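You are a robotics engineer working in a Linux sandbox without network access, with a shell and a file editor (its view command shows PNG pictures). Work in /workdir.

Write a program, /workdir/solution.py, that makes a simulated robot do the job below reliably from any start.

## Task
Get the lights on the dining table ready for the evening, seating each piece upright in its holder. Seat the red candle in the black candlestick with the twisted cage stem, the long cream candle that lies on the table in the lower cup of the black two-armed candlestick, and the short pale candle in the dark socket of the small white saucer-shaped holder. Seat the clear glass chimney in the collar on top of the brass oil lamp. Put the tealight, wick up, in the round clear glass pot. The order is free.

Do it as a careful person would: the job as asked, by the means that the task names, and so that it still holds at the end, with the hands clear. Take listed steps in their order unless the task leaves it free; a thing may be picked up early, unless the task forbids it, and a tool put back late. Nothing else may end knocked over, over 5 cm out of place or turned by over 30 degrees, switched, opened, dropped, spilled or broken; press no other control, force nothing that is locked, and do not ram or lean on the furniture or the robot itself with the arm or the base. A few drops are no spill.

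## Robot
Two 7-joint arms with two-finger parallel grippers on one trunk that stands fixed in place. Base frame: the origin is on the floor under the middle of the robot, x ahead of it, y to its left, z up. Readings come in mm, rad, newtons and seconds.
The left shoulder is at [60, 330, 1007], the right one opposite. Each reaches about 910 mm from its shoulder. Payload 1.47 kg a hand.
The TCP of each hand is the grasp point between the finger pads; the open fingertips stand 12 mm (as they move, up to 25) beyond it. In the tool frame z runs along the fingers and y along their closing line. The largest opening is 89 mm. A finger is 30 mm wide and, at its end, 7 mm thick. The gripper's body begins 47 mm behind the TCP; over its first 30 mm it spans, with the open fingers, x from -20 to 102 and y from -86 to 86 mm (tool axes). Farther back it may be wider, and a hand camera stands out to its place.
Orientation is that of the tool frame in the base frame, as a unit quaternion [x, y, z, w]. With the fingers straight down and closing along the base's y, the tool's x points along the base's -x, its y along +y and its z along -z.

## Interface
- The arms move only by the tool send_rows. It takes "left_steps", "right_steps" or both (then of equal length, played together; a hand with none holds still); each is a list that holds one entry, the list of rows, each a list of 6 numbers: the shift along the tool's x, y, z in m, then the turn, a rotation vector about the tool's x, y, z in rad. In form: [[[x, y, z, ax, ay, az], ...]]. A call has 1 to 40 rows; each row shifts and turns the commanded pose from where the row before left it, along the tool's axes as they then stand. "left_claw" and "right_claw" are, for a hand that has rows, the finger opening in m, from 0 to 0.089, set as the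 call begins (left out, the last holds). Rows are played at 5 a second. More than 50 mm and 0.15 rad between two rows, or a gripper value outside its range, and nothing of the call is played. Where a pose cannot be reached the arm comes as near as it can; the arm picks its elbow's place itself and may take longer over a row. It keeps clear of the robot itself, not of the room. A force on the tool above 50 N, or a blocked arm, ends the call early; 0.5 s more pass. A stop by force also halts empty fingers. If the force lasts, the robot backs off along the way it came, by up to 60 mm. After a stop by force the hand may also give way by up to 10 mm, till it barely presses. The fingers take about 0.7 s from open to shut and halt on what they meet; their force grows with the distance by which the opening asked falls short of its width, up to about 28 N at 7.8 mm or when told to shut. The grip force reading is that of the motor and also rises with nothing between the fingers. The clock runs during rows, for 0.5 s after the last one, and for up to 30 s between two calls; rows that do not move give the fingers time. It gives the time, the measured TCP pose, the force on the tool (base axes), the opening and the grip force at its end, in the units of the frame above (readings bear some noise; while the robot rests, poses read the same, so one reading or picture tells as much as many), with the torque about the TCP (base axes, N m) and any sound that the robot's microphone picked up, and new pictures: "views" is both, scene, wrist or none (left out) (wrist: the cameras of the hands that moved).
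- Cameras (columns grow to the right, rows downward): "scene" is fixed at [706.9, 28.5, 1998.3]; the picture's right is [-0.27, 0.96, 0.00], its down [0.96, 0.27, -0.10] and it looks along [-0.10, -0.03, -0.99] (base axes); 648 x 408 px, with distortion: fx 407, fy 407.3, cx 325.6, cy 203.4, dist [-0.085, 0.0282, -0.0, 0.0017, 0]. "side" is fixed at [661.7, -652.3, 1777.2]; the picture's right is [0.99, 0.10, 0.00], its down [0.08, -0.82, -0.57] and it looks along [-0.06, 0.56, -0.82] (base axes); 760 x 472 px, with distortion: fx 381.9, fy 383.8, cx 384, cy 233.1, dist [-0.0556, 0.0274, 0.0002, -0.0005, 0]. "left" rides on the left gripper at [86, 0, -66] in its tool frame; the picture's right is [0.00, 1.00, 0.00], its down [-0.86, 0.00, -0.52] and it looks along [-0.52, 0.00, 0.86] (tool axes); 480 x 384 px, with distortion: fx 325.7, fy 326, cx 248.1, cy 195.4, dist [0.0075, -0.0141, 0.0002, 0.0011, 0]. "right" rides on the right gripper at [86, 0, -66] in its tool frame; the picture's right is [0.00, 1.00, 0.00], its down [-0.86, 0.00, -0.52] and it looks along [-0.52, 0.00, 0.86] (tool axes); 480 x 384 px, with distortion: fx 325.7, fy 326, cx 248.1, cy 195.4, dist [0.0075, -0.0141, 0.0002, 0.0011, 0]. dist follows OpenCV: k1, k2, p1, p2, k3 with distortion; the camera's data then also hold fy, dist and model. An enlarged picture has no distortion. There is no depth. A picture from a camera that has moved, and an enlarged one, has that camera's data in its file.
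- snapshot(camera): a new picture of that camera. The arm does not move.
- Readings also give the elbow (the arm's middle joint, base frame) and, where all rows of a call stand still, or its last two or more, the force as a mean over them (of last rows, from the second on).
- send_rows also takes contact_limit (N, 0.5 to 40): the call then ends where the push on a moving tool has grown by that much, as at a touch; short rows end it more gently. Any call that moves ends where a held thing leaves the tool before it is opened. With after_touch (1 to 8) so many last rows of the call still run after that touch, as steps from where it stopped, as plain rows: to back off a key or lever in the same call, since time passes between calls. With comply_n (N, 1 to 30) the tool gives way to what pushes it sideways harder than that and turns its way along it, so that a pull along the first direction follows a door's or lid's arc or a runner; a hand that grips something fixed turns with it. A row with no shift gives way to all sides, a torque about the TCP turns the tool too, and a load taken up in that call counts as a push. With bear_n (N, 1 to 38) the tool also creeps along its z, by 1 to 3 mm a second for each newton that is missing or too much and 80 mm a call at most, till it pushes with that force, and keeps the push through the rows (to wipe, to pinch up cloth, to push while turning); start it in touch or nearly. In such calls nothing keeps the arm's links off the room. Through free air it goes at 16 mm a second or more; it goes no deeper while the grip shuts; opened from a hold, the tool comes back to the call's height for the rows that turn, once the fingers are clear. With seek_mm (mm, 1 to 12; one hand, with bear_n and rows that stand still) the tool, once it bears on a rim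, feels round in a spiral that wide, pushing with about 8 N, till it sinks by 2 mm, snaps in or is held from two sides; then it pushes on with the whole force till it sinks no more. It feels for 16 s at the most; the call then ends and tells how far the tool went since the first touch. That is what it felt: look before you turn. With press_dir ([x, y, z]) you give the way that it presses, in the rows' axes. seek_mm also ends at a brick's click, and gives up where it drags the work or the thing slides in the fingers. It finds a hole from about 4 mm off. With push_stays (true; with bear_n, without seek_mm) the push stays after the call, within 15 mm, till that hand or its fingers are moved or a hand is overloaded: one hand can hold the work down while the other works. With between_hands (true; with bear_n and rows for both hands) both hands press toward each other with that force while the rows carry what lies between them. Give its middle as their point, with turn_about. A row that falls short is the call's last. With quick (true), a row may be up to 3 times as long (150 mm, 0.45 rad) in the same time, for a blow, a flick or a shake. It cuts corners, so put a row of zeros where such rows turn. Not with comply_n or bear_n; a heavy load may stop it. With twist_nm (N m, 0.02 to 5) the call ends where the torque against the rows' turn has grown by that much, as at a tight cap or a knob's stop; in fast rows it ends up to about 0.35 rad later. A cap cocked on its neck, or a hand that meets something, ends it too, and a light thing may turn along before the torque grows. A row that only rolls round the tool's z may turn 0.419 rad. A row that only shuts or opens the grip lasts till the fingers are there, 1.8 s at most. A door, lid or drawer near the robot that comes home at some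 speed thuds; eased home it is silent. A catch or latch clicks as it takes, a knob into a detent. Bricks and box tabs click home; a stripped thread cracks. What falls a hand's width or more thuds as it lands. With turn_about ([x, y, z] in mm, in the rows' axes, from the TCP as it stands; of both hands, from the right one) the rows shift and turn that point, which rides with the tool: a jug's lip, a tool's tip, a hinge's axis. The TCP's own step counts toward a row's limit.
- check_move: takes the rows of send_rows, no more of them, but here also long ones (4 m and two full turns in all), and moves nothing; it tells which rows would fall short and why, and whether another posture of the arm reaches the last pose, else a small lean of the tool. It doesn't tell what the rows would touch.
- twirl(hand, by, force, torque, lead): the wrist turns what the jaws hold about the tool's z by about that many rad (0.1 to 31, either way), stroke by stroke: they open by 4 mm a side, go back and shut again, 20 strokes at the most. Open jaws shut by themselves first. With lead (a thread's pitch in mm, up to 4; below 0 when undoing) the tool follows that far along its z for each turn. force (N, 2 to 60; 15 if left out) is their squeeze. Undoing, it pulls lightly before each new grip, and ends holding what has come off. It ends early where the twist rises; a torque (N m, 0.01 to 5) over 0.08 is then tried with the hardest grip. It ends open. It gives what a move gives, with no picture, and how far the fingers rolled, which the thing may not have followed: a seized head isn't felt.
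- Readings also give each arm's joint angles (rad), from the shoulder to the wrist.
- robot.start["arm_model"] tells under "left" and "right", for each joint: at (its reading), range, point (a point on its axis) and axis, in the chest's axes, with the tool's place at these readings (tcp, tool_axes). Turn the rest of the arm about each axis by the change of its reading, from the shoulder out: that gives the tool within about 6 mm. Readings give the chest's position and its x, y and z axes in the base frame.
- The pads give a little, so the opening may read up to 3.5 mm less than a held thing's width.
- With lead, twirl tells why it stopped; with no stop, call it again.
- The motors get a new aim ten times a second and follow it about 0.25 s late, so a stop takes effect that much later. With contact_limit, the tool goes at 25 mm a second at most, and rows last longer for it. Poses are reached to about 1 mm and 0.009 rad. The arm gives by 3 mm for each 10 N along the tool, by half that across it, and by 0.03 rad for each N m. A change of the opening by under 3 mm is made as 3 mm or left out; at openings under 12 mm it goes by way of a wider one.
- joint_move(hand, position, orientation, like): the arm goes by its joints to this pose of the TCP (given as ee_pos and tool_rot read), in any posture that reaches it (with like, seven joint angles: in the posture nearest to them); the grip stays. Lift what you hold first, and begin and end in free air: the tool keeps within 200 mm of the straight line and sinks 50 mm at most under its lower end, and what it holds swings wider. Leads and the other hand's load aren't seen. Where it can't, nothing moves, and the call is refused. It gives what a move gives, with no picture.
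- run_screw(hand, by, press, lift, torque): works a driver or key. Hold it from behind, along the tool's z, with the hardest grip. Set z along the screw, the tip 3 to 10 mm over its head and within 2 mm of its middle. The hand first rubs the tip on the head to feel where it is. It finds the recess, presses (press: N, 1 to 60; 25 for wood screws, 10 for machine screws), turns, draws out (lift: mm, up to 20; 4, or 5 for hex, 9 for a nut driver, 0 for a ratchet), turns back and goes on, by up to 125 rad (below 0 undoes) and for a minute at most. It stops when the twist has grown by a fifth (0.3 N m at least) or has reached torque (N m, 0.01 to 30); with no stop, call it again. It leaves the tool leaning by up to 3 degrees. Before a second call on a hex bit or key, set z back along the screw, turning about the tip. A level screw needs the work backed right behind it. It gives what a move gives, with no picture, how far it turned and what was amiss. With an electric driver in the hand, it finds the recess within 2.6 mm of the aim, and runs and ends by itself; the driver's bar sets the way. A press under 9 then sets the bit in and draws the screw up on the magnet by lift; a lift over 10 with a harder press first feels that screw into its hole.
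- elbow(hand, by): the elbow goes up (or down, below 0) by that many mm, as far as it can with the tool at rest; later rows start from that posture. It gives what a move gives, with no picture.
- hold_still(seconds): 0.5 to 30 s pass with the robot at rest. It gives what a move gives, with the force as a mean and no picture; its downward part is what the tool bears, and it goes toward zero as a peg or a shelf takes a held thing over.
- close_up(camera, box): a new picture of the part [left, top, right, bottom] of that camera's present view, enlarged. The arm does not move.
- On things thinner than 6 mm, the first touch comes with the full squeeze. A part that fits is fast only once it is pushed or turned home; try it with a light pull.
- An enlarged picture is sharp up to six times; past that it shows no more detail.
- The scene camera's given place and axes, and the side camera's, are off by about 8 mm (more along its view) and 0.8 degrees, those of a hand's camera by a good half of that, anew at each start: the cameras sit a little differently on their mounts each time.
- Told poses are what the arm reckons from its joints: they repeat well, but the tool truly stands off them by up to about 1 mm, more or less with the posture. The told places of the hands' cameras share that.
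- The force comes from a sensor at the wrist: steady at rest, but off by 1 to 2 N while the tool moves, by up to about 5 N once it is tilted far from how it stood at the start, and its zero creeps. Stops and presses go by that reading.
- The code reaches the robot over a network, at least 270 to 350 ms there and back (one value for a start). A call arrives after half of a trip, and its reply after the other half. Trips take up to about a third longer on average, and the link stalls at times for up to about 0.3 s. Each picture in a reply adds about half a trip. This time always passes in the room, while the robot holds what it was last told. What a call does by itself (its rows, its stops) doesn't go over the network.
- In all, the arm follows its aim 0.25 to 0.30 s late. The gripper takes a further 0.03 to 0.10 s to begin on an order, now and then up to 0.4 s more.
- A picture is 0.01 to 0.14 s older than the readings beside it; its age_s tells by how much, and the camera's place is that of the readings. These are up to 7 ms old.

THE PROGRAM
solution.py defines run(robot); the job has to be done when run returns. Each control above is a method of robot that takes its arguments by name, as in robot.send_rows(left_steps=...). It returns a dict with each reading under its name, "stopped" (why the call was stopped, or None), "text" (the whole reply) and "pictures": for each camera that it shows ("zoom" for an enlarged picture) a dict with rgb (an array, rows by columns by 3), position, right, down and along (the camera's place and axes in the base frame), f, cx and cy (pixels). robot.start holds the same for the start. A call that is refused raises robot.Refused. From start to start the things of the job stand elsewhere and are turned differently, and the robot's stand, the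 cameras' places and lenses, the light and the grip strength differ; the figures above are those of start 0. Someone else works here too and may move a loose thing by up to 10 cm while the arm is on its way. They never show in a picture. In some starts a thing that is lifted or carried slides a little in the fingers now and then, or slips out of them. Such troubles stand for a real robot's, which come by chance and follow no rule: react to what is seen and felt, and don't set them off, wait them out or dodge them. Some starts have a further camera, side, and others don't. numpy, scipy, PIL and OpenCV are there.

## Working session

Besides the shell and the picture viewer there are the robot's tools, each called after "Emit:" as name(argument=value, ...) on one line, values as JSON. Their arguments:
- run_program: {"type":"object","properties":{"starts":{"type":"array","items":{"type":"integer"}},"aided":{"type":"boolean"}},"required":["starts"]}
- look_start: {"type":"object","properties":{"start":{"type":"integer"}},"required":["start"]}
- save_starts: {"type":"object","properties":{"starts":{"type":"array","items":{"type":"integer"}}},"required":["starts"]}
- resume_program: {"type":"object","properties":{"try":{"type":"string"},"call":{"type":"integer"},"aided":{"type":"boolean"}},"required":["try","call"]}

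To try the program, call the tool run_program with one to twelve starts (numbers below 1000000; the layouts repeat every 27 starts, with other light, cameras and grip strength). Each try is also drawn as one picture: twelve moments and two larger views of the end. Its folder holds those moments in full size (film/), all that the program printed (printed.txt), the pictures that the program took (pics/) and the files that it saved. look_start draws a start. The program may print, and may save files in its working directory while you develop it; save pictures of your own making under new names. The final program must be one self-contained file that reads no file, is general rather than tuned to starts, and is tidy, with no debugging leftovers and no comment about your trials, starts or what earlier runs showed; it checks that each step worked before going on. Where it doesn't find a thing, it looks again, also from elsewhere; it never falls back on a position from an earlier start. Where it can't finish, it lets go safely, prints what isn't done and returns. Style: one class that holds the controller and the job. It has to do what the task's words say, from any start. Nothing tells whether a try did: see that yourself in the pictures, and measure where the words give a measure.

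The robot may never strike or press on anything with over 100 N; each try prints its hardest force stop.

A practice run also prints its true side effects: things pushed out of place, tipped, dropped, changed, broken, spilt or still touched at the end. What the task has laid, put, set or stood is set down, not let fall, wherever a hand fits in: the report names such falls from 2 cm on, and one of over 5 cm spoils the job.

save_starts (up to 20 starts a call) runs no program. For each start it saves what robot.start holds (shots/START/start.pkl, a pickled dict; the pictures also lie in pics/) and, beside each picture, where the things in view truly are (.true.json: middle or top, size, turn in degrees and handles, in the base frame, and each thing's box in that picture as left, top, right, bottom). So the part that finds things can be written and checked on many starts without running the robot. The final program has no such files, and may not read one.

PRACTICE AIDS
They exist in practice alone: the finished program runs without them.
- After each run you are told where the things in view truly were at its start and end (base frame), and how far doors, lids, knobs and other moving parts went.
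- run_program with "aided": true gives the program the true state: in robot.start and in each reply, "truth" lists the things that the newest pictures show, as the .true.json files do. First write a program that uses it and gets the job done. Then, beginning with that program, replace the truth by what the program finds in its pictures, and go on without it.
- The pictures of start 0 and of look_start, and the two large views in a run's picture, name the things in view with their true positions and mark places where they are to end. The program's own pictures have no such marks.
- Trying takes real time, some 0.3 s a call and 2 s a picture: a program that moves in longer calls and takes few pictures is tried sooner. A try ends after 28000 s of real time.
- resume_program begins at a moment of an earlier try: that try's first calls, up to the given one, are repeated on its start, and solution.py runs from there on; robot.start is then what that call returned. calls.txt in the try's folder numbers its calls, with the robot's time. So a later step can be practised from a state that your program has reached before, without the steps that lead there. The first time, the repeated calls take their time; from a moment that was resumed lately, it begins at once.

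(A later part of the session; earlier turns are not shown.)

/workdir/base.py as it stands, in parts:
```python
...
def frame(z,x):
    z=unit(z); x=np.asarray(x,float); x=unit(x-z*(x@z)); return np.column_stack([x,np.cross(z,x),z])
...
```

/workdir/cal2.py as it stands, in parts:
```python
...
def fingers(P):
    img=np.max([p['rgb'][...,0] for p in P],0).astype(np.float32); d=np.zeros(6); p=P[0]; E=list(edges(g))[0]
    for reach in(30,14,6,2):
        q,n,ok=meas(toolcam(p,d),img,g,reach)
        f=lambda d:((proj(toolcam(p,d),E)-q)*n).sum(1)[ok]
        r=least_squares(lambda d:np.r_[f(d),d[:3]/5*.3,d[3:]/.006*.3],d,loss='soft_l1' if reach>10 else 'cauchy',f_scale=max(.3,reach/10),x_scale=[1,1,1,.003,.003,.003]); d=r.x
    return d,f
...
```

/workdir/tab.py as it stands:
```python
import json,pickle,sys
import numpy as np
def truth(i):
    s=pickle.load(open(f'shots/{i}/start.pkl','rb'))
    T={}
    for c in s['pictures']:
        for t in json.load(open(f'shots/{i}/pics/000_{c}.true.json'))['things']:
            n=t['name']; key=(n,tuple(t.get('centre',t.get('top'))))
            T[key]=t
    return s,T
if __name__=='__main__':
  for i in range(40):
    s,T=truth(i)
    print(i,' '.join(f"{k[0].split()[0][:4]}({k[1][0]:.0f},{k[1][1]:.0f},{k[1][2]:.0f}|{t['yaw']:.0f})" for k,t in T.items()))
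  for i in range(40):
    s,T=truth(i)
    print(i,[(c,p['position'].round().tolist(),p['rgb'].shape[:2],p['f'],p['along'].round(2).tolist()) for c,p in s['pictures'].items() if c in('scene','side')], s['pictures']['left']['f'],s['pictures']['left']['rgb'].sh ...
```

View /workdir/v/m.png

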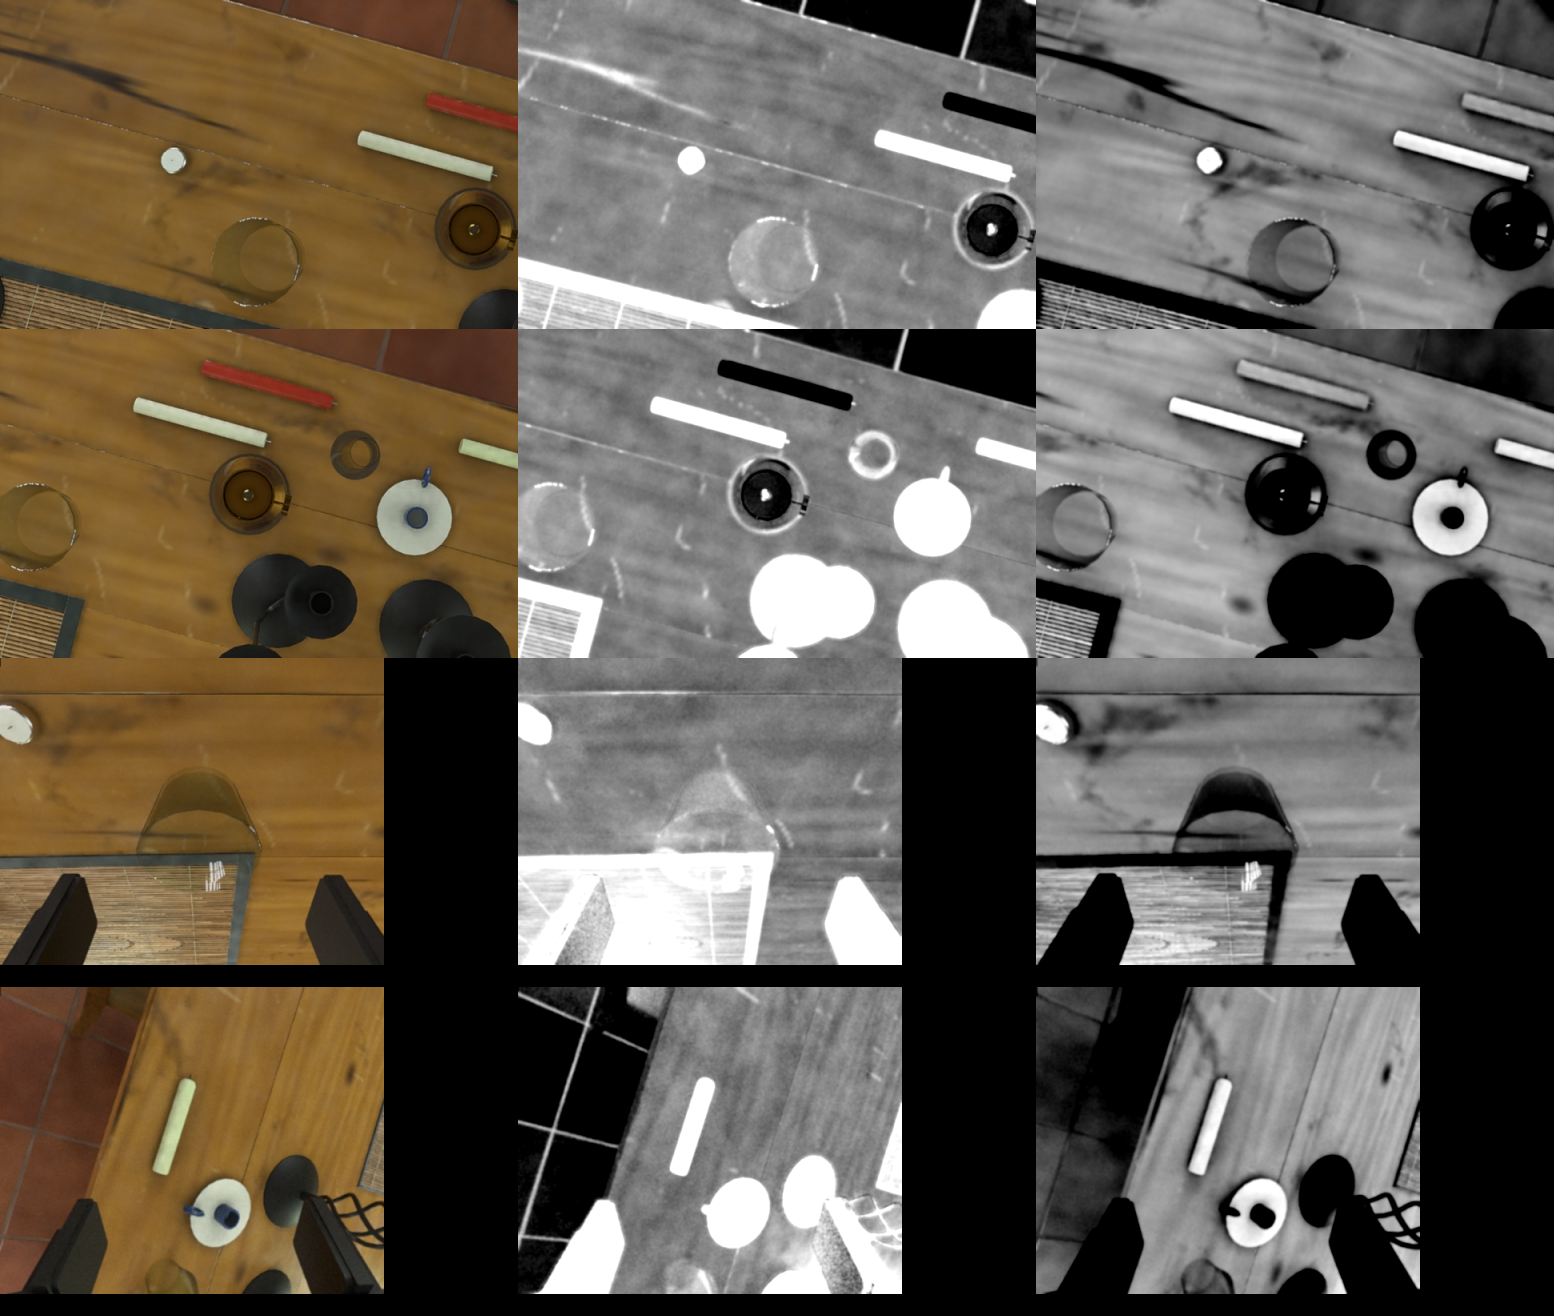

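```bash
mkdir -p /workdir/src; cd /workdir/src; cat > 0head.py <<'E'
"""Seat three candles, a lamp chimney and a tealight in their holders.

Lengths are in mm and in the base frame unless a name says otherwise. A thing's
pose is the middle of its foot and the direction of its axis, from foot to top.
"""
import cv2
import numpy as np
from scipy.ndimage import map_coordinates
from scipy.optimize import least_squares
from scipy.sparse.csgraph import dijkstra
from scipy.spatial.transform import Rotation

UP = np.array([0.0, 0.0, 1.0])
HANDS = ("left", "right")
REST = np.array([0.0, -0.55, 0.0, 1.35, 0.0, 1.75, 0.0])
JOINT_WEIGHT = np.array([1.0, 1.2, 1.0, 1.0, 0.6, 0.6, 0.35])

# The hand camera's nominal place and axes (right, down, along) in the tool frame.
LENS = np.array([86.4, 0.0, -66.3])
LENS_AXES = np.array([[0.0, 1.0, 0.0], [-0.856, 0.0, -0.517], [-0.517, 0.0, 0.856]]).T

# Each piece: its holder, length, largest radius and width where it is gripped.
PIECES = {
    "chimney": dict(holder="lamp", length=170.0, radius=35.0, width=36.0),
    "short candle": dict(holder="saucer", length=130.0, radius=11.0, width=21.0),
    "red candle": dict(holder="twisted stick", length=200.0, radius=11.0, width=19.0),
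    "cream candle": dict(holder="twin stick", length=200.0, radius=11.0, width=19.0),
    "tealight": dict(holder="pot", length=15.0, radius=18.5, width=37.0),
}

# Each holder: the heights of its seat and of the rim round it, and the upright
# cylinders (radius, bottom, top) that enclose it.
HOLDERS = {
    "lamp": dict(seat=140.0, rim=152.0, bulk=[(57, 0, 113), (62, 113, 143), (36, 143, 167)]),
    "saucer": dict(seat=12.0, rim=36.5, bulk=[(80, 0, 44)]),
    "twisted stick": dict(seat=235.0, rim=252.5, bulk=[(58, 0, 25), (34, 25, 225), (57, 225, 253)]),
    "twin stick": dict(seat=246.0, rim=262.5, bulk=[(14, 25, 238), (43, 238, 263)]),
    "pot": dict(seat=8.0, rim=90.0, bulk=[(61, 0, 90)]),
}
TWIN_FOOT, TWIN_HIGH = 54.0, 98.0  # from the lower cup, along the stick's own direction


def unit(v):
    v = np.asarray(v, float)
    return v / np.maximum(np.linalg.norm(v, axis=-1, keepdims=True), 1e-9)


def turned(rotvec):
    return Rotation.from_rotvec(rotvec).as_matrix()


def heading(angle):
    return np.array([np.cos(angle), np.sin(angle), 0.0])


def tool_frame(z, x):
    z = unit(z)
    x = unit(x - z * np.dot(x, z))
    return np.column_stack([x, np.cross(z, x), z])


def fingertip(gap):
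    """How far the fingertips stand beyond the TCP at this opening."""
    return np.interp(gap, [0, 22, 37, 54, 70, 89], [25.0, 25.0, 24.2, 22.0, 18.3, 12.0])


class TableLights:
    """The controller of the two arms and the job of seating the pieces."""

    def __init__(self, robot):
        self.robot = robot
        self.state = dict(robot.start)
        self.random = np.random.default_rng(0)
        self.arms = {hand: self.read_arm(hand) for hand in HANDS}
        self.table = 760.0
        self.table_edge = 480.0
        self.things = {}
        self.held = {hand: None for hand in HANDS}
        self.mounts = {}
        self.seated = set()

E
cat > 1kin.py <<'E'
    # ---------------------------------------------------------------- kinematics

    def read_arm(self, hand):
        model = self.state["arm_model"][hand]
        chest = np.array(self.state["chest position"])
        axes = np.array(self.state["chest axes"]).T
        return dict(at=np.array(model["at"]), range=np.array(model["range"]),
                    point=np.array(model["point"]) @ axes.T + chest,
                    axis=unit(np.array(model["axis"]) @ axes.T),
                    tcp=axes @ model["tcp"] + chest, tool=axes @ np.array(model["tool_axes"]).T)

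    def forward(self, hand, joints):
        """TCP, tool axes, joint points and joint axes for rows of joint angles."""
        arm = self.arms[hand]
        joints = np.atleast_2d(joints)
        turn, shift = np.tile(np.eye(3), (len(joints), 1, 1)), np.zeros((len(joints), 3))
        points, axes = [], []
        for point, axis, angle in zip(arm["point"], arm["axis"], (joints - arm["at"]).T):
            points.append(turn @ point + shift)
            axes.append(turn @ axis)
            turn = turn @ turned(angle[:, None] * axis)
            shift = points[-1] - turn @ point
        return turn @ arm["tcp"] + shift, turn @ arm["tool"], np.stack(points, 1), np.stack(axes, 1)

    def inverse(self, hand, place, axes, seeds, steps=60):
        """Joint angles for rows of poses, and for each a cost that is infinite where it is out of reach."""
        low, high = self.arms[hand]["range"].T
        joints = np.array(seeds, float)
        for step in range(steps + 1):
            tcp, tool, points, hinges = self.forward(hand, joints)
            twist = Rotation.from_matrix(axes @ tool.transpose(0, 2, 1)).as_rotvec()
            error = np.hstack([(place - tcp) / 300, twist])
            jacobian = np.concatenate([np.cross(hinges, tcp[:, None] - points) / 300, hinges], 2)
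            square = jacobian.transpose(0, 2, 1) @ jacobian
            cramp = np.maximum(joints - high + 0.45, 0) - np.maximum(low + 0.45 - joints, 0)
            if step == steps:
                break
            drift = -0.6 * cramp - (joints - REST) * [0.02, 0.03, 0.02, 0, 0.01, 0, 0]
            drift *= step < steps - 10
            wanted = error - np.einsum("nij,ni->nj", jacobian, drift)
            change = drift + (jacobian @ np.linalg.solve(square + 1e-3 * np.eye(6), wanted[..., None]))[..., 0]
            change /= np.maximum(1, np.abs(change).max(1, keepdims=True) / 0.35)
            joints = np.clip(joints + change, low + 0.06, high - 0.06)
        agility = np.sqrt(np.abs(np.linalg.eigvalsh(square)[:, 0]))
        cost = (12 * (cramp ** 2).sum(1) + 12 * np.maximum(0.2 - agility, 0)
                + ((joints - REST) ** 2) @ [0.08, 0.15, 0.08, 0, 0.05, 0, 0])
        return joints, np.where((np.linalg.norm(error, axis=1) < 2e-3) & (agility > 0.04), cost, np.inf)

    def joints(self, hand):
        return np.array(self.state[hand + "_joint angles"])

    def pose(self, hand):
        return (np.array(self.state[hand + "_ee_pos"]),
                Rotation.from_quat(self.state[hand + "_tool_rot"]).as_matrix())

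    def gap(self, hand):
        return self.state[hand + "_finger_gap"]

    # ---------------------------------------------------------------- clearance

    def arm_spheres(self, hand, joints, gap, load):
        """Spheres round the arm, the gripper and its load; the first few are the fingertips."""
        tcp, tool, points, hinges = self.forward(hand, joints)
        tip, side, knuckle = fingertip(gap), gap / 2, 46 + 0.35 * gap
        half = [(8, side + 5, tip - 8, 9), (-8, side + 5, tip - 8, 9), (0, side + 6, tip - 24, 16),
                (0, side + 10, tip - 42, 16), (0, knuckle, -38 - 0.33 * gap, 14), (0, 28, -72, 28),
                (0, 14, -105, 40)]
        local = [(x, s * y, z, r) for x, y, z, r in half for s in (1, -1)]
        local += [(0, 0, -72, 28), (0, 0, -145, 43), (0, 0, -190, 45), (0, 0, -240, 52),
                  (95, 0, -95, 22), (62, 0, -118, 14), (-48, 0, -111, 28)]
        if load is not None:
            piece = PIECES[load["name"]]
            radius = piece["radius"]
            for along in np.linspace(min(radius, piece["length"] / 2), piece["length"] - radius / 2, 9):
                slim = load["name"] == "chimney" and along > 80
                local.append((*(load["foot"] + along * load["axis"]), 21 if slim else radius + 1))
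        local = np.array(local)
        centres = [tcp[:, None] + local[:, :3] @ tool.transpose(0, 2, 1)]
        radii = list(local[:, 3])
        shoulder, elbow, wrist = points[:, 1], points[:, 3], points[:, 5]
        forearm = hinges[:, 4] * np.sign(((wrist - elbow) * hinges[:, 4]).sum(1, keepdims=True))
        links = [(wrist + s * 35 * hinges[:, 5], 56) for s in (1, -1)]
        links += [(wrist - back * forearm, 60) for back in (70, 140, 210, 280)]
        links += [(elbow + s * 35 * hinges[:, 3], 66) for s in (1, -1)]
        links += [(shoulder + part * (elbow - shoulder), 70) for part in (0, 0.35, 0.7)]
        centres.append(np.stack([centre for centre, _ in links], 1))
        return np.concatenate(centres, 1), np.array(radii + [radius for _, radius in links])

    def cylinders(self, name):
        """Upright cylinders (x, y, radius, bottom, top) that enclose a thing."""
        foot, axis = self.things[name]["foot"], self.things[name]["axis"]
        if name in HOLDERS:
            parts = [(foot, *part) for part in HOLDERS[name]["bulk"]]
            if name == "twin stick":
                way = self.things[name]["way"]
                parts += [(foot + TWIN_FOOT * way, 58, 0, 120), (foot + TWIN_HIGH * way, 18, 25, 425),
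                          (foot + TWIN_HIGH * way, 57, 425, 455)]
        elif axis[2] > 0.98:
            parts = [(foot, PIECES[name]["radius"] + 1, 0, PIECES[name]["length"] + 8)]
        else:
            radius = PIECES[name]["radius"]
            parts = [(foot + along * axis, radius + 2, -radius, radius)
                     for along in np.linspace(5, PIECES[name]["length"], 12)]
        return [(at[0], at[1], radius, at[2] + bottom, at[2] + top) for at, radius, bottom, top in parts]

    def room_boxes(self):
        """The table, the robot's trunk, the chairs' backs and the ends of the table, which are kept out of."""
        edge, top = self.table_edge, self.table
        return np.array([[(edge, -2000, top - 120), (2000, 2000, top)],
                         [(-160, -490, 0), (190, 490, 760)],
                         [(-170, -50, 0), (-40, 50, 2000)],
                         [(330, 440, 0), (520, 2000, top + 160)],
                         [(330, -2000, 0), (520, -520, top + 160)],
                         [(900, -2000, 0), (2000, -600, 2000)]], float)

    def clearance(self, hand, joints, gap=None, load="held", skip=(), on_table=False):
        """For rows of joint angles, the least distance of arm and load from anything else."""
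        load = self.held[hand] if isinstance(load, str) else load
        centres, radii = self.arm_spheres(hand, joints, self.gap(hand) if gap is None else gap, load)
        carried = [item["name"] for item in (load, *self.held.values()) if item]
        boxes = self.room_boxes()
        outside = np.maximum(boxes[:, 0] - centres[:, :, None], centres[:, :, None] - boxes[:, 1])
        distance = np.linalg.norm(np.maximum(outside, 0), axis=3)
        if on_table:
            distance[:, :8, 0] = distance[:, 21:-11, 0] = np.inf
        distance = distance.min(2)
        parts = [part for name in self.things if name not in (*skip, *carried) for part in self.cylinders(name)]
        if parts:
            x, y, radius, bottom, top = np.array(parts).T
            beside = np.hypot(centres[..., :1] - x, centres[..., 1:2] - y) - radius
            beyond = np.maximum(bottom - centres[..., 2:], centres[..., 2:] - top)
            distance = np.minimum(distance, np.hypot(np.maximum(beside, 0), np.maximum(beyond, 0)).min(2))
        other = HANDS[hand == "left"]
        theirs, their_radii = self.arm_spheres(other, self.joints(other), self.gap(other), self.held[other])
        between = np.linalg.norm(centres[:, :, None] - theirs[0, 8:], axis=3) - their_radii[8:] - 20
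        distance = np.minimum(distance, between.min(2)) - radii
        own = np.linalg.norm(centres[:, :-11, None] - centres[:, None, -8:], axis=3) - radii[-8:] - radii[:-11, None]
        own[:, 15:18, :3] = np.inf
        return np.minimum(distance.min(1), own.min((1, 2)) + 15)

    def postures(self, hand, poses, seeds=None, **room):
        """The best joint angles for each pose, with their cost and clearance."""
        if seeds is None:
            side = 1 if hand == "left" else -1
            seeds = [self.joints(hand)] + [(swing * side, 0.1, -0.6 * swing * side, 1.6, 0, 1.0, roll)
                                           for swing in (-0.7, 0.7) for roll in (-2.4, 0, 2.4)]
        count = len(seeds)
        place = np.repeat([pose[0] for pose in poses], count, 0)
        axes = np.repeat([pose[1] for pose in poses], count, 0)
        joints, cost = self.inverse(hand, place, axes, np.tile(seeds, (len(poses), 1)))
        free = np.full(len(joints), -np.inf)
        reached = np.isfinite(cost)
        if reached.any():
            free[reached] = self.clearance(hand, joints[reached], **room)
        cost = np.where(free > 2, cost + np.maximum(25 - free, 0) * 0.08, np.inf)
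        ranking = cost + 0.12 * np.linalg.norm((joints - seeds[0]) * JOINT_WEIGHT, axis=1)
        best = ranking.reshape(-1, count).argmin(1) + count * np.arange(len(poses))
        return joints[best], cost[best], free[best]

    def line_is_free(self, hand, joints, start, end, margin=2.0, **room):
        """Whether the tool can go straight from one pose to another, beginning near these joint angles."""
        parts = np.linspace(0, 1, int(np.linalg.norm(end[0] - start[0]) / 15) + 2)
        twist = Rotation.from_matrix(start[1].T @ end[1]).as_rotvec()
        place = start[0] + parts[:, None] * (end[0] - start[0])
        axes = start[1] @ turned(parts[:, None] * twist)
        path, cost = self.inverse(hand, place, axes, np.tile(joints, (len(parts), 1)), steps=20)
        return bool(np.isfinite(cost).all() and np.abs(np.diff(path, axis=0)).max() < 0.4
                    and self.clearance(hand, path, **room).min() > margin)

    def find_path(self, hand, goal, margin, over_table):
        """Joint-space waypoints to the goal through a small random road map, or None."""
        start, load = self.joints(hand), self.held[hand]
        ends = np.array([start, goal])
        end_room = self.clearance(hand, ends)

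        def allowed(joints):
            away = np.linalg.norm((joints[:, None] - ends) * JOINT_WEIGHT, axis=2)
            good = self.clearance(hand, joints) > np.minimum(margin, (end_room - 3 + 40 * away).min(1))
            if load and over_table:
                tcp, tool = self.forward(hand, np.vstack([ends, joints]))[:2]
                middle = tcp + tool @ (load["foot"] + load["axis"] * PIECES[load["name"]]["length"] / 2)
                rise = (tool @ load["axis"])[:, 2]
                good &= middle[2:, 0] > min(self.table_edge + 40, middle[:2, 0].min() - 8)
                good &= middle[2:, 2] < middle[:2, 2].max() + 70
                good &= rise[2:] > rise[:2].min() - 0.12
            return good

        def passable(a, b):
            joints = np.linspace(a, b, int(np.abs((b - a) * JOINT_WEIGHT).max() / 0.025) + 3)
            tcp = self.forward(hand, joints)[0]
            bow = np.linalg.norm(tcp - np.linspace(tcp[0], tcp[-1], len(tcp)), axis=1).max()
            return bow < 150 and tcp[:, 2].min() > min(tcp[0, 2], tcp[-1, 2]) - 35 and allowed(joints[1:-1]).all()

        if passable(start, goal):
            return [goal]
        low, high = self.arms[hand]["range"].T
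        count = 400
        nodes = start + self.random.uniform(-0.05, 1.05, (count, 1)).clip(0, 1) * (goal - start)
        nodes += self.random.uniform(0, 1, (count, 1)) ** 3 * (REST - nodes) * [1, 1, 1, 1, 0.5, 0.5, 0]
        nodes += self.random.normal(size=(count, 7)) * self.random.uniform(0.03, 0.35, (count, 1))
        nodes = np.clip(nodes, low + 0.15, high - 0.15)
        nodes = np.vstack([ends, nodes[allowed(nodes)][:150]])
        length = np.linalg.norm((nodes[:, None] - nodes) * JOINT_WEIGHT, axis=2)
        length = length + 0.15 * length ** 2 + 0.25
        checked = set()
        for _ in range(500):
            total, before = dijkstra(length, indices=0, return_predecessors=True)
            if not np.isfinite(total[1]):
                break
            route = [1]
            while route[0] != 0:
                route.insert(0, before[route[0]])
            for a, b in zip(route, route[1:]):
                if (a, b) not in checked and not passable(nodes[a], nodes[b]):
                    length[a, b] = length[b, a] = 0
                    break
                checked.add((a, b))
            else:
                return list(nodes[route[1:]])
        return None

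E
cat > 2move.py <<'E'
    # ---------------------------------------------------------------- moving

    def call(self, control, **arguments):
        """Use one of the robot's controls and keep its readings."""
        try:
            reply = getattr(self.robot, control)(**arguments)
        except self.robot.Refused as refusal:
            raise RuntimeError(f"{control} was refused: {refusal}") from refusal
        self.state.update(reply)
        return reply

    def check_hold(self, hand):
        """Notice when the load has left the fingers."""
        load = self.held[hand]
        if load and self.gap(hand) < 0.5 * load["width"]:
            self.held[hand] = None
            self.things.pop(load["name"], None)
            raise RuntimeError(f"the {load['name']} slipped out of the fingers")

    def travel(self, hand, goal, pose=None):
        """Go through free air to these joint angles, ending exactly at the pose if one is given."""
        for margin, over_table in ((30, True), (15, True), (20, False), (8, False)):
            path = self.find_path(hand, goal, margin, over_table)
            if path is not None:
                break
        else:
            raise RuntimeError(f"there is no free way for the {hand} arm")
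        for joints in path:
            tcp, tool = (part[0] for part in self.forward(hand, joints)[:2])
            if pose is not None and joints is path[-1]:
                tcp, tool = pose
            reply = self.call("joint_move", hand=hand, position=tcp.tolist(), like=joints.tolist(),
                              orientation=Rotation.from_matrix(tool).as_quat().tolist())
            self.check_hold(hand)
            if reply["stopped"]:
                raise RuntimeError(f"the {hand} arm was stopped: {reply['stopped']}")

    def shift(self, hand, legs, twist=(0, 0, 0), **options):
        """Move the tool by (vector, row length) legs while it turns by a base-frame rotation vector."""
        axes = self.pose(hand)[1]
        steps = []
        for vector, row in legs:
            count = int(np.ceil(max(np.linalg.norm(vector) / row, np.linalg.norm(twist) / len(legs) / 0.08, 1)))
            steps += [np.asarray(vector, float) / count] * count
        turn = axes.T @ twist / len(steps)
        rows = []
        for step in steps:
            rows.append([*(axes.T @ step / 1000).tolist(), *turn.tolist()])
            axes = axes @ turned(turn)
        for first in range(0, len(rows), 40):
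            reply = self.call("send_rows", **{hand + "_steps": [rows[first:first + 40]]}, **options)
            self.check_hold(hand)
            if reply["stopped"]:
                return reply["stopped"]
        return None

    def glide(self, hand, pose, row=20.0, **options):
        """Move the tool straight to a pose; gives the reason if it was stopped."""
        tcp, axes = self.pose(hand)
        twist = Rotation.from_matrix(pose[1] @ axes.T).as_rotvec()
        return self.shift(hand, [(pose[0] - tcp, row)], twist, **options)

    def set_fingers(self, hand, gap):
        self.call("send_rows", **{hand + "_steps": [[[0.0] * 6] * 3], hand + "_claw": gap / 1000})

    def force(self, hand):
        self.call("hold_still", seconds=0.5)
        return np.array(self.state[hand + "_contact_force"])

    def park(self, hand):
        side = 1 if hand == "left" else -1
        goal = REST + [-0.15, 0, 0, 0, 0, 0, 0]
        goal[6] = np.clip(self.joints(hand)[6], -2, 2)
        if np.abs(self.joints(hand) - goal).max() > 0.1:
            self.travel(hand, goal)

E
cat > 4plan.py <<'E'
    # ---------------------------------------------------------------- planning

    def lying_grasp(self, name, foot, axis, lean, along):
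        """The tool pose on a lying candle, with the fingers leaning toward its foot."""
        normal = unit(UP - axis * axis[2])
        axes = tool_frame(-np.cos(lean) * normal - np.sin(lean) * axis, -axis)
        corner = foot + along * axis
        corner[2] = self.table + 1.5
        return corner - axes @ [-15 * np.sign(lean), 0, fingertip(20)], axes

    def grasp(self, name, style):
        """The tool pose on a piece for a style of grasp: (lean, distance from the foot, heading)."""
        lean, along, angle = style
        foot, axis = self.things[name]["foot"], self.things[name]["axis"]
        if name == "tealight":
            axes = tool_frame(np.cos(lean) * heading(angle) - np.sin(lean) * UP, UP + heading(angle))
            return foot + along * UP - axes @ [-11, 0, fingertip(37)], axes
        if axis[2] > 0.7:
            normal = unit(np.cross(axis, np.cross(axis, heading(angle))))
            axes = tool_frame(-np.cos(lean) * normal - np.sin(lean) * axis, -axis)
            return foot + along * axis - axes @ [0, 0, 6], axes
        return self.lying_grasp(name, foot, axis, lean, along)

    def grasp_styles(self, name):
        """Ways to take a piece, grouped by how it then sits in the hand, each group with a cost."""
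        headings = np.radians(np.arange(-75, 76, 15))
        if name == "tealight":
            return [(cost, [(np.radians(lean), 5.0, angle) for angle in headings])
                    for lean, cost in ((68, 0), (60, 0.5), (52, 1.2), (44, 2), (36, 3), (28, 4))]
        if name == "chimney":
            return [(cost, [(np.radians(lean), along, angle) for angle in headings])
                    for lean, along, cost in ((42, 120, 0), (32, 120, 0.4), (50, 130, 0.6), (20, 125, 1))]
        if self.things[name]["axis"][2] > 0.7:
            return [(0, [(np.radians(30), 75.0, angle) for angle in headings])]
        return [(cost + abs(along - 75) / 20, [(np.radians(lean), along, 0.0)])
                for lean, cost in ((35, 0), (28, 0.2), (20, 0.8)) for along in (75.0, 60.0)]

    def load_in(self, name, pose):
        """The piece as a load of a hand that grips it at this pose."""
        tcp, axes = pose
        thing = self.things[name]
        return dict(name=name, foot=axes.T @ (thing["foot"] - tcp), axis=axes.T @ thing["axis"],
                    width=PIECES[name]["width"])

    @staticmethod
    def upright_pose(load, foot, angle):
        """The tool pose that holds the load upright with its foot there, pointing along a heading."""
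        axes = tool_frame(UP, heading(angle)) @ tool_frame(load["axis"], UP).T
        return foot - axes @ load["foot"], axes

    def seat_of(self, name):
        holder = PIECES[name]["holder"]
        return self.things[holder]["foot"] + HOLDERS[holder]["seat"] * UP

    def plan_seating(self, hand, load):
        """(cost, heading, joint angles above the rim) of the best way to seat a load, or None."""
        name = load["name"]
        holder = PIECES[name]["holder"]
        seat = self.seat_of(name)
        depth = HOLDERS[holder]["rim"] - HOLDERS[holder]["seat"]
        outward = seat - self.arms[hand]["point"][0]
        angles = np.arctan2(outward[1], outward[0]) + np.radians(np.arange(-48, 49, 8))
        room = dict(gap=load["width"] + 16, load=load, skip=[holder])
        above = [self.upright_pose(load, seat + (depth + 25) * UP, angle) for angle in angles]
        joints, cost, _ = self.postures(hand, above, **room)
        for best in np.argsort(cost)[:4]:
            lowest = seat + (30 if name == "tealight" else -3) * UP
            if np.isfinite(cost[best]) and self.line_is_free(
                    hand, joints[best], above[best], self.upright_pose(load, lowest, angles[best]), **room):
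                return cost[best], angles[best], joints[best]
        return None

    def plan_taking(self, hand, name, styles):
        """(cost, style, joint angles at the grasp) of the best of these grasps, or None."""
        poses = [self.grasp(name, style) for style in styles]
        room = dict(gap=PIECES[name]["width"] + 22, load=None, skip=[name], on_table=True)
        joints, cost, _ = self.postures(hand, poses, **room)
        for best in np.argsort(cost)[:4]:
            if np.isfinite(cost[best]) and self.line_is_free(
                    hand, joints[best], poses[best], self.hover(name, poses[best]), **room):
                return cost[best], styles[best], joints[best]
        return None

    def hover(self, name, pose):
        """The pose from which a grasp is approached."""
        tcp, axes = pose
        upright = name != "tealight" and self.things[name]["axis"][2] > 0.7
        return tcp + (-90 * axes[:, 2] if upright else 70 * unit(UP - 0.6 * axes[:, 2])), axes

    def plan_job(self, name):
        """The best (cost, hand, style, joint angles) to take a piece so that it can be seated, or None."""
        plans = []
        for hand in HANDS:
            for extra, styles in self.grasp_styles(name):
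                if plans and extra > min(plan[0] for plan in plans):
                    continue
                taking = self.plan_taking(hand, name, styles)
                seating = taking and self.plan_seating(hand, self.load_in(name, self.grasp(name, taking[1])))
                if seating:
                    plans.append((extra + taking[0] + seating[0], hand, *taking[1:]))
        return min(plans, key=lambda plan: plan[0], default=None)

E
cd ..; cat > build.py <<'E'
import glob
open('/workdir/core.py','w').write(''.join(open(f).read() for f in sorted(glob.glob('/workdir/src/*.py'))))
E
cat > off.py <<'E'
import pickle,numpy as np,time,sys
from tab import truth
import core
from core import *
NAMES={'twisted candlestick socket':'twisted stick','twin candlestick low socket':'twin stick','candle':'short candle','chamberstick socket':'saucer','lamp chimney':'chimney','lamp gallery':'lamp','tealight':'tealight','glass pot':'pot'}
def things_from(T):
    out={}; sp=sorted([t for t in T if t['name']=='spare candle'],key=lambda t:t['centre'][0])
    for t in T:
        n=NAMES.get(t['name']) or (('red candle' if t is sp[0] else 'cream candle') if t['name']=='spare candle' else None)
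        if n is None or (n=='pot' and 'top' not in t): continue
        if 'top' in t: out[n]=dict(foot=np.array([*t['top'][:2],760.]),axis=UP.copy())
        else:
            a=np.array([0,1.,0]) if t['tilt']>45 else UP.copy()
            out[n]=dict(foot=np.array(t['centre'])-a*PIECES[n]['length']/2,axis=a)
            if t['tilt']<45: out[n]['foot'][2]=760
    if 'twin stick' in out: out['twin stick']['way']=unit([40,-36,0])
    return out
class Fake:
    Refused=ValueError
    def __init__(s,st): s.start=st
def job(i):
    s,T=truth(i); j=TableLights(Fake(s)); j.things=things_from(list(T.values())); j.table_edge=j.things['lamp']['foot'][0]-240
    for h in HANDS: j.state[h+'_joint angles']=REST+[-.15,0,0,0,0,0,0]
    return j
if __name__=='__main__':
  for i in map(int,sys.argv[1:]):
    j=job(i); print('start',i)
    for n in PIECES:
        t=time.time(); p=j.plan_job(n)
        if p:
            s=j.plan_seating(p[1],j.load_in(n,j.grasp(n,p[2])))
            print(f'  {n:13}',round(p[0],2),p[1],np.degrees(p[2][0]).round(),p[2][1],np.degrees(p[2][2]).round(),p[3].round(1),'|',round(s[0],2),np.degrees(s[1]).round(),s[2].round(1),round(time.time()-t,1))
        else: print('  ',n,None,round(time.time()-t,1))
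        j.things[n]=dict(foot=j.seat_of(n),axis=UP.copy())
E
python3 build.py; python3 off.py 0 3 15 20
```

```text
start 0
  chimney       0.39 left 42.0 120 -75.0 [-0.1  0.5  0.3  1.9  1.   0.8  1.2] | 0.17 -42.0 [0.2 0.5 0.3 1.5 0.3 0.4 2.6] 0.3
  short candle  0.65 left 28.0 75.0 0.0 [-0.4  0.5  0.2  1.9  0.5  0.9 -2.1] | 0.25 8.0 [ 0.1  0.6  0.3  2.1  0.8 -0.8  2.6] 0.4
  red candle    0.45 left 35.0 75.0 0.0 [ 0.4  0.7  0.2  1.8  0.8  0.6 -1.8] | 0.18 -10.0 [ 0.1  0.5 -0.1  1.4  0.5  0.3  2.6] 0.4
  cream candle  3.85 right 20.0 60.0 0.0 [ 0.5  0.9 -0.1  1.3 -0.3  1.1  2.1] | 0.9 14.0 [ 0.7  1.  -0.3  0.8 -0.6  0.3 -2.2] 0.4
  tealight      1.09 right 60.0 5.0 -15.0 [-0.1  0.8 -0.1  1.7 -0.   0.2  0.2] | 0.33 4.0 [ 0.   0.9  0.1  1.  -0.1  0.7  0. ] 0.6
start 3
  chimney       0.46 left 42.0 120 -60.0 [-0.1  0.6  0.3  1.7  1.   0.6  1.3] | 0.2 -37.0 [0.2 0.6 0.2 1.4 0.3 0.4 2.6] 0.6
  short candle  0.51 left 35.0 75.0 0.0 [-0.4  0.8  0.1  1.5  0.5  1.1 -2.2] | 0.22 -3.0 [-0.2  0.6  0.4  2.   0.4 -0.4  2.6] 0.3
  red candle    0.56 left 35.0 75.0 0.0 [ 0.3  0.7  0.1  1.6  0.8  0.7 -1.8] | 0.27 17.0 [ 0.1  0.8 -0.1  1.  -0.4  0.5 -2.6] 0.3
   cream candle None 0.2
  tealight      2.93 right 60.0 5.0 30.0 [-0.1  1.1  0.1  1.   0.3  0.6 -0.8] | 0.36 9.0 [ 0.1  1.   0.   1.  -0.   0.7  0. ] 0.8
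start 15
  chimney       0.37 right 42.0 120 45.0 [ 0.2  0.5  0.5  2.1  0.3 -0.3  2.6] | 0.13 11.0 [ 0.2  0.3  0.1  1.7 -0.5  0.3 -2.6] 0.4
  short candle  0.42 left 35.0 75.0 0.0 [-0.3  0.5  0.2  1.9  0.7  0.8 -2.1] | 0.21 -16.0 [-0.1  0.5  0.5  2.1  0.4 -0.5  2.6] 0.3
  red candle    0.53 left 35.0 75.0 0.0 [ 0.5  0.8  0.2  1.5  0.7  0.5 -1.5] | 0.2 -1.0 [ 0.   0.6  0.2  1.3 -0.6  0.4 -2.6] 0.4
  cream candle  3.24 right 20.0 60.0 0.0 [ 0.1  0.7  0.1  1.5 -0.5  1.   2.1] | 0.35 0.0 [ 0.6  0.7 -0.2  1.1 -1.2  0.4 -1.7] 0.4
  tealight      4.46 right 36.0 5.0 -15.0 [-0.   0.7 -0.1  2.4  0.1 -0.8  0.1] | 1.23 16.0 [ 0.1  1.2  0.2  0.7  0.1  0.2 -0.3] 1.0
start 20
  chimney       0.46 right 42.0 120 45.0 [ 0.3  0.7  0.4  1.7  0.2 -0.1  2.6] | 0.2 37.0 [0.2 0.6 0.2 1.4 0.3 0.4 2.6] 0.5
  short candle  0.5 left 35.0 75.0 0.0 [-0.3  0.7  0.2  1.7  0.6  1.  -2.1] | 0.24 -11.0 [-0.   0.6  0.4  2.   0.4 -0.4  2.6] 0.3
  red candle    0.65 left 35.0 75.0 0.0 [ 0.4  0.9  0.2  1.4  0.7  0.7 -1.6] | 0.31 3.0 [-0.   0.8  0.2  1.  -0.6  0.5 -2.7] 0.4
   cream candle None 0.3
  tealight      1.02 right 60.0 5.0 0.0 [-0.2  0.6  0.1  2.1  0.1 -0.  -0.2] | 0.33 -3.0 [-0.1  0.9  0.   1.  -0.   0.7  0. ] 0.5
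```

```bash
cd /workdir; python3 - <<'E'
import re
p='src/1kin.py'; s=open(p).read()
s=s.replace('''    def postures(self, hand, poses, seeds=None, **room):
        """The best joint angles for each pose, with their cost and clearance."""
        if seeds is None:
            side = 1 if hand == "left" else -1
            seeds = [self.joints(hand)] + [(swing * side, 0.1, -0.6 * swing * side, 1.6, 0, 1.0, roll)
                                           for swing in (-0.7, 0.7) for roll in (-2.4, 0, 2.4)]
        count''','''    def postures(self, hand, poses, near=None, **room):
        """For each pose the best joint angles, preferably near the given ones, and their cost."""
        near = self.joints(hand) if near is None else near
        seeds = [near] + [(swing, 0.1, -0.6 * swing, 1.6, 0, 1.0, roll)
                          for swing in (-0.7, 0.7) for roll in (-2.4, 0, 2.4)]
        count''')
s=s.replace('''        ranking = cost + 0.12 * np.linalg.norm((joints - seeds[0]) * JOINT_WEIGHT, axis=1)
        best = ranking.reshape(-1, count).argmin(1) + count * np.arange(len(poses))
        return joints[best], cost[best], free[best]''','''        cost += 0.25 * np.linalg.norm((joints - near) * JOINT_WEIGHT, axis=1)
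        best = cost.reshape(-1, count).argmin(1) + count * np.arange(len(poses))
        return joints[best], cost[best]''')
open(p,'w').write(s)
p='src/4plan.py'; s=open(p).read()
s=s.replace('joints, cost, _ = self.postures(hand, above, **room)','joints, cost = self.postures(hand, above, near, **room)').replace('joints, cost, _ = self.postures(hand, poses, **room)','joints, cost = self.postures(hand, poses, REST, **room)')
s=s.replace('def plan_seating(self, hand, load):','def plan_seating(self, hand, load, near):').replace('seating = taking and self.plan_seating(hand, self.load_in(name, self.grasp(name, taking[1])))','''if not taking:
                    continue
                seating = self.plan_seating(hand, self.load_in(name, self.grasp(name, taking[1])), taking[2])''')
open(p,'w').write(s)
E
sed -i 's/j.grasp(n,p\[2\])))/j.grasp(n,p[2])),p[3])/' off.py
cat > src/5job.py <<'E'

def run(robot):
    TableLights(robot).run()
E
python3 build.py
cat > rec.py <<'E'
import pickle
class Rec:
    """Wraps the robot and logs all calls."""
    def __init__(s,r): s._r=r; s.start=r.start; s.Refused=r.Refused; s._f=open('log.pkl','wb'); pickle.dump(('start',{},r.start),s._f); s._f.flush(); s.n=0
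    def __getattr__(s,n):
        def f(**kw):
            try: rep=getattr(s._r,n)(**kw)
            except s._r.Refused as e:
                pickle.dump((n,kw,str(e)),s._f); s._f.flush(); s.n+=1; raise
            s.n+=1; pickle.dump((n,kw,rep),s._f); s._f.flush(); return rep
        return f
def read(path):
    out=[]
    with open(path,'rb') as f:
        while True:
            try: out.append(pickle.load(f))
            except EOFError: return out
E
cat > solution.py <<'E'
import sys; sys.path.insert(0,'/workdir')
from core import *
from rec import Rec
from off import things_from
np.set_printoptions(precision=2,suppress=True,linewidth=200)
class Dev(TableLights):
    def truth(s,*names):
        for t in s.state.get('truth',[]) if isinstance(s.state.get('truth'),list) else []:
            if any(n in t['name'] for n in names): print('    T',{k:v for k,v in t.items() if k in('name','centre','tilt','yaw','foot_top_z')})
    def pr(s,h,m,*a): print(s.robot.n,m,s.state[h+'_ee_pos'],'F',s.state[h+'_contact_force'],'gap',s.gap(h),s.state[h+'_gripper_force'],'t',s.state['t'],*a)
    def run(s):
        tr=s.state['truth']; print(type(tr), str(tr)[:200])
        s.things=things_from(tr); s.table_edge=s.things['lamp']['foot'][0]-240
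        for h in HANDS: s.park(h)
        for n in ('chimney','short candle','red candle','tealight'):
            c,h,style,q=s.plan_job(n); print(n,h,style,q); W=PIECES[n]['width']; holder=PIECES[n]['holder']
            s.set_fingers(h,W+22); g=s.grasp(n,style); hv=s.hover(n,g)
            s.travel(h,s.inverse(h,hv[0][None],hv[1][None],[q])[0][0],hv); s.pr(h,'hover',hv[0]); s.call('snapshot',camera=h)
            s.glide(h,(g[0]+(hv[0]-g[0])*.15,g[1])); s.call('snapshot',camera=h)
            r=s.glide(h,g,row=2,contact_limit=4); s.pr(h,'at',g[0],r)
            s.call('send_rows',**{h+'_steps':[[[0.]*6]*4],h+'_claw':0.}); s.pr(h,'closed')
            s.held[h]=s.load_in(n,s.pose(h)); s.held[h]['width']=s.gap(h); print(s.held[h])
            s.shift(h,[(UP*45,10)]); s.pr(h,'lifted'); s.call('snapshot',camera=h); s.truth(n.split()[-1])
            c,ang,q=s.plan_seating(h,s.held[h],s.joints(h)); seat=s.seat_of(n); depth=HOLDERS[holder]['rim']-HOLDERS[holder]['seat']
            ab=s.upright_pose(s.held[h],seat+(depth+25)*UP,ang)
            back=(ab[0]-heading(ang)*70+UP*10,ab[1]); s.travel(h,s.inverse(h,back[0][None],back[1][None],[q])[0][0],back); s.call('snapshot',camera=h)
            s.glide(h,ab); s.pr(h,'above',ab[0]); s.call('snapshot',camera=h); s.truth(n.split()[-1])
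            lo=s.upright_pose(s.held[h],seat+(depth+5)*UP,ang)
            for k in range(3): s.glide(h,lo); s.pr(h,'low',s.pose(h)[0]-lo[0],Rotation.from_matrix(lo[1]@s.pose(h)[1].T).as_rotvec()*1000)
            s.call('snapshot',camera=h); s.truth(n.split()[-1]); f0=s.force(h)
            r=s.shift(h,[(-UP*(depth+10),1)],contact_limit=3); s.pr(h,'down',r,s.pose(h)[0]-lo[0],s.force(h)-f0); print(s.state['text'][-300:] if 0 else '')
            s.call('snapshot',camera=h); s.truth(n.split()[-1])
            s.shift(h,[(UP*(4 if n=='tealight' else 1),1)]); s.pr(h,'back',s.force(h)-f0)
            s.held[h]=None; s.set_fingers(h,W+(8 if n=='tealight' else 16)); s.pr(h,'open'); s.call('snapshot',camera=h); s.truth(n.split()[-1])
            s.things[n]=dict(foot=seat,axis=UP.copy())
            s.shift(h,[(UP*70,10)] if n=='tealight' else [(-s.pose(h)[1][:,2]*90,10)]); s.call('snapshot',camera=h); s.truth(n.split()[-1])
            if n=='red candle' or n=='chimney': s.park(h)
def run(robot): Dev(Rec(robot)).run()
E
```

```text
(no output)
```

Emit:
run_program(starts=[0], aided=true)

```text
start 0: the program ran to its end; ended at 191 s after 120 calls; force stops 0; side effects: none; picture: runs/007_start0/film.png
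truly, at the start (base frame, mm): spare candle middle [580.0, -20.0, 770.0], turned 180.0 degrees; twisted candlestick socket top [860.0, 300.0, 995.0], turned 180.0 degrees; spare candle middle [660.0, -100.0, 770.0], turned 180.0 degrees; twin candlestick low socket top [834.0, 118.0, 1006.0], turned 180.0 degrees; candle middle [590.0, 345.0, 770.0], turned 180.0 degrees; chamberstick socket top [710.0, 240.0, 772.0], turned 120.0 degrees; lamp chimney middle [647.0, 130.0, 845.0], turned -56.0 degrees; lamp gallery top [740.0, 0.0, 900.0], turned 180.0 degrees; tealight middle [764.0, -450.0, 767.0], turned 3.0 degrees; glass pot top [862.0, -274.0, 768.0], turned 130.0 degrees
truly, at the end (base frame, mm): spare candle middle [861.0, 299.0, 1095.0], turned 96.0 degrees; twisted candlestick socket top [860.0, 300.0, 995.0], turned 180.0 degrees; spare candle middle [660.0, -100.0, 770.0], turned 180.0 degrees; twin candlestick low socket top [834.0, 118.0, 1006.0], turned 180.0 degrees; candle middle [711.0, 240.0, 837.0], turned 20.0 degrees; chamberstick socket top [710.0, 240.0, 772.0], turned 120.0 degrees; lamp chimney middle [741.0, -1.0, 985.0], turned -29.0 degrees; lamp gallery top [740.0, 0.0, 900.0], turned 180.0 degrees; tealight middle [868.0, -279.0, 775.0], turned 7.0 degrees; glass pot top [862.0, -274.0, 768.0], turned 130.0 degrees; glass pot middle [862.0, -274.0, 805.0], turned 130.0 degrees; oil lamp middle [740.0, 0.0, 841.0], turned 180.0 degrees; lamp wick wheel middle [740.0, 52.0, 888.0], turned to 0.0 degrees (shut 0.0, open 90.0); twin candlestick middle [872.0, 85.0, 985.0], turned 180.0 degrees
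truly, parts that move: lamp wick wheel turns from 0 (shut) to 90 (open) degrees: 0 at the start, 0 to 0 on the way, 0 at the end
me': 'candle', 'centre': [711.0, 240.0, 837.0], 'yaw': 20.0, 'tilt': 0, 'foot_top_z': [772.0, 902.0]}
    T {'name': 'twisted candlestick', 'centre': [860.0, 300.0, 886.0], 'yaw': 180.0, 'tilt': 0, 'foot_top_z': [760.0, 1012.0]}
    T {'name': 'twin candlestick', 'centre': [872.0, 85.0, 985.0], 'yaw': 180.0, 'tilt': 0, 'foot_top_z': [760.0, 1210.0]}
tealight right (np.float64(1.0471975511965976), 5.0, np.float64(-0.2617993877991494)) [-0.1   0.78 -0.08  1.66 -0.03  0.18  0.16]
93 hover [748.1, -446.6, 860.2] F [-0.2, 0.2, 0.4] gap 58.8 0.1 t 148.0 [ 748.42 -445.82  860.13]
97 at [762.0, -448.9, 791.2] F [0.0, 0.0, 0.9] gap 58.8 0.0 t 152.4 [ 761.51 -449.33  791.46] None
98 closed [762.1, -448.8, 791.7] F [0.0, 0.1, 0.8] gap 36.4 27.8 t 154.4
{'name': 'tealight', 'foot': array([-14.05,   0.79,  28.49]), 'axis': array([ 0.5 , -0.  , -0.86]), 'width': 36.4}
99 lifted [761.9, -449.1, 836.1] F [-0.3, 0.1, 0.2] gap 36.4 27.3 t 156.2
    T {'name': 'tealight', 'centre': [764.0, -450.0, 812.0], 'yaw': 3.0, 'tilt': 0, 'foot_top_z': [805.0, 820.0]}
104 above [858.8, -270.5, 905.2] F [-0.2, -0.5, 0.0] gap 36.0 28.4 t 162.7 [ 859.82 -273.47  906.7 ]
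    T {'name': 'tealight', 'centre': [861.0, -271.0, 881.0], 'yaw': 18.0, 'tilt': 0, 'foot_top_z': [874.0, 889.0]}
106 low [860.3, -274.0, 887.8] F [-0.1, -0.5, 1.0] gap 36.0 27.8 t 164.1 [ 0.48 -0.53  1.1 ] [-0.49  2.75 -6.21]
107 low [859.8, -272.7, 886.0] F [-0.1, -0.2, 0.2] gap 36.0 28.1 t 165.1 [-0.02  0.77 -0.7 ] [1.36 0.86 2.53]
108 low [859.9, -274.0, 886.9] F [-0.1, -0.4, 0.2] gap 36.0 27.9 t 166.1 [ 0.08 -0.53  0.2 ] [1.36 0.86 2.53]
    T {'name': 'tealight', 'centre': [862.0, -274.0, 863.0], 'yaw': 18.0, 'tilt': 0, 'foot_top_z': [855.0, 870.0]}
113 down [860.4, -273.6, 826.4] F [0.4, -1.4, 1.5] gap 36.0 28.2 t 183.2 stopped in row 23 (right hand): the force on the tool changed by as much as was asked; the commanded pose now lies on the row's line, as far along as the tool got [  0.48  -0.53 -61.  ] [ 0.7 -1.1  1.2]

    T {'name': 'tealight', 'centre': [862.0, -273.0, 802.0], 'yaw': 18.0, 'tilt': 0, 'foot_top_z': [795.0, 810.0]}
116 back [860.1, -273.8, 829.8] F [-0.2, -0.3, 0.4] gap 36.0 28.3 t 186.5 [0.1 0.  0.1]
117 open [860.1, -273.8, 829.8] F [-0.1, -0.7, 0.3] gap 44.8 0.0 t 188.1
    T {'name': 'tealight', 'centre': [868.0, -279.0, 775.0], 'yaw': 7.0, 'tilt': 0, 'foot_top_z': [768.0, 783.0]}
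    T {'name': 'tealight', 'centre': [868.0, -279.0, 775.0], 'yaw': 7.0, 'tilt': 0, 'foot_top_z': [768.0, 783.0]}
```

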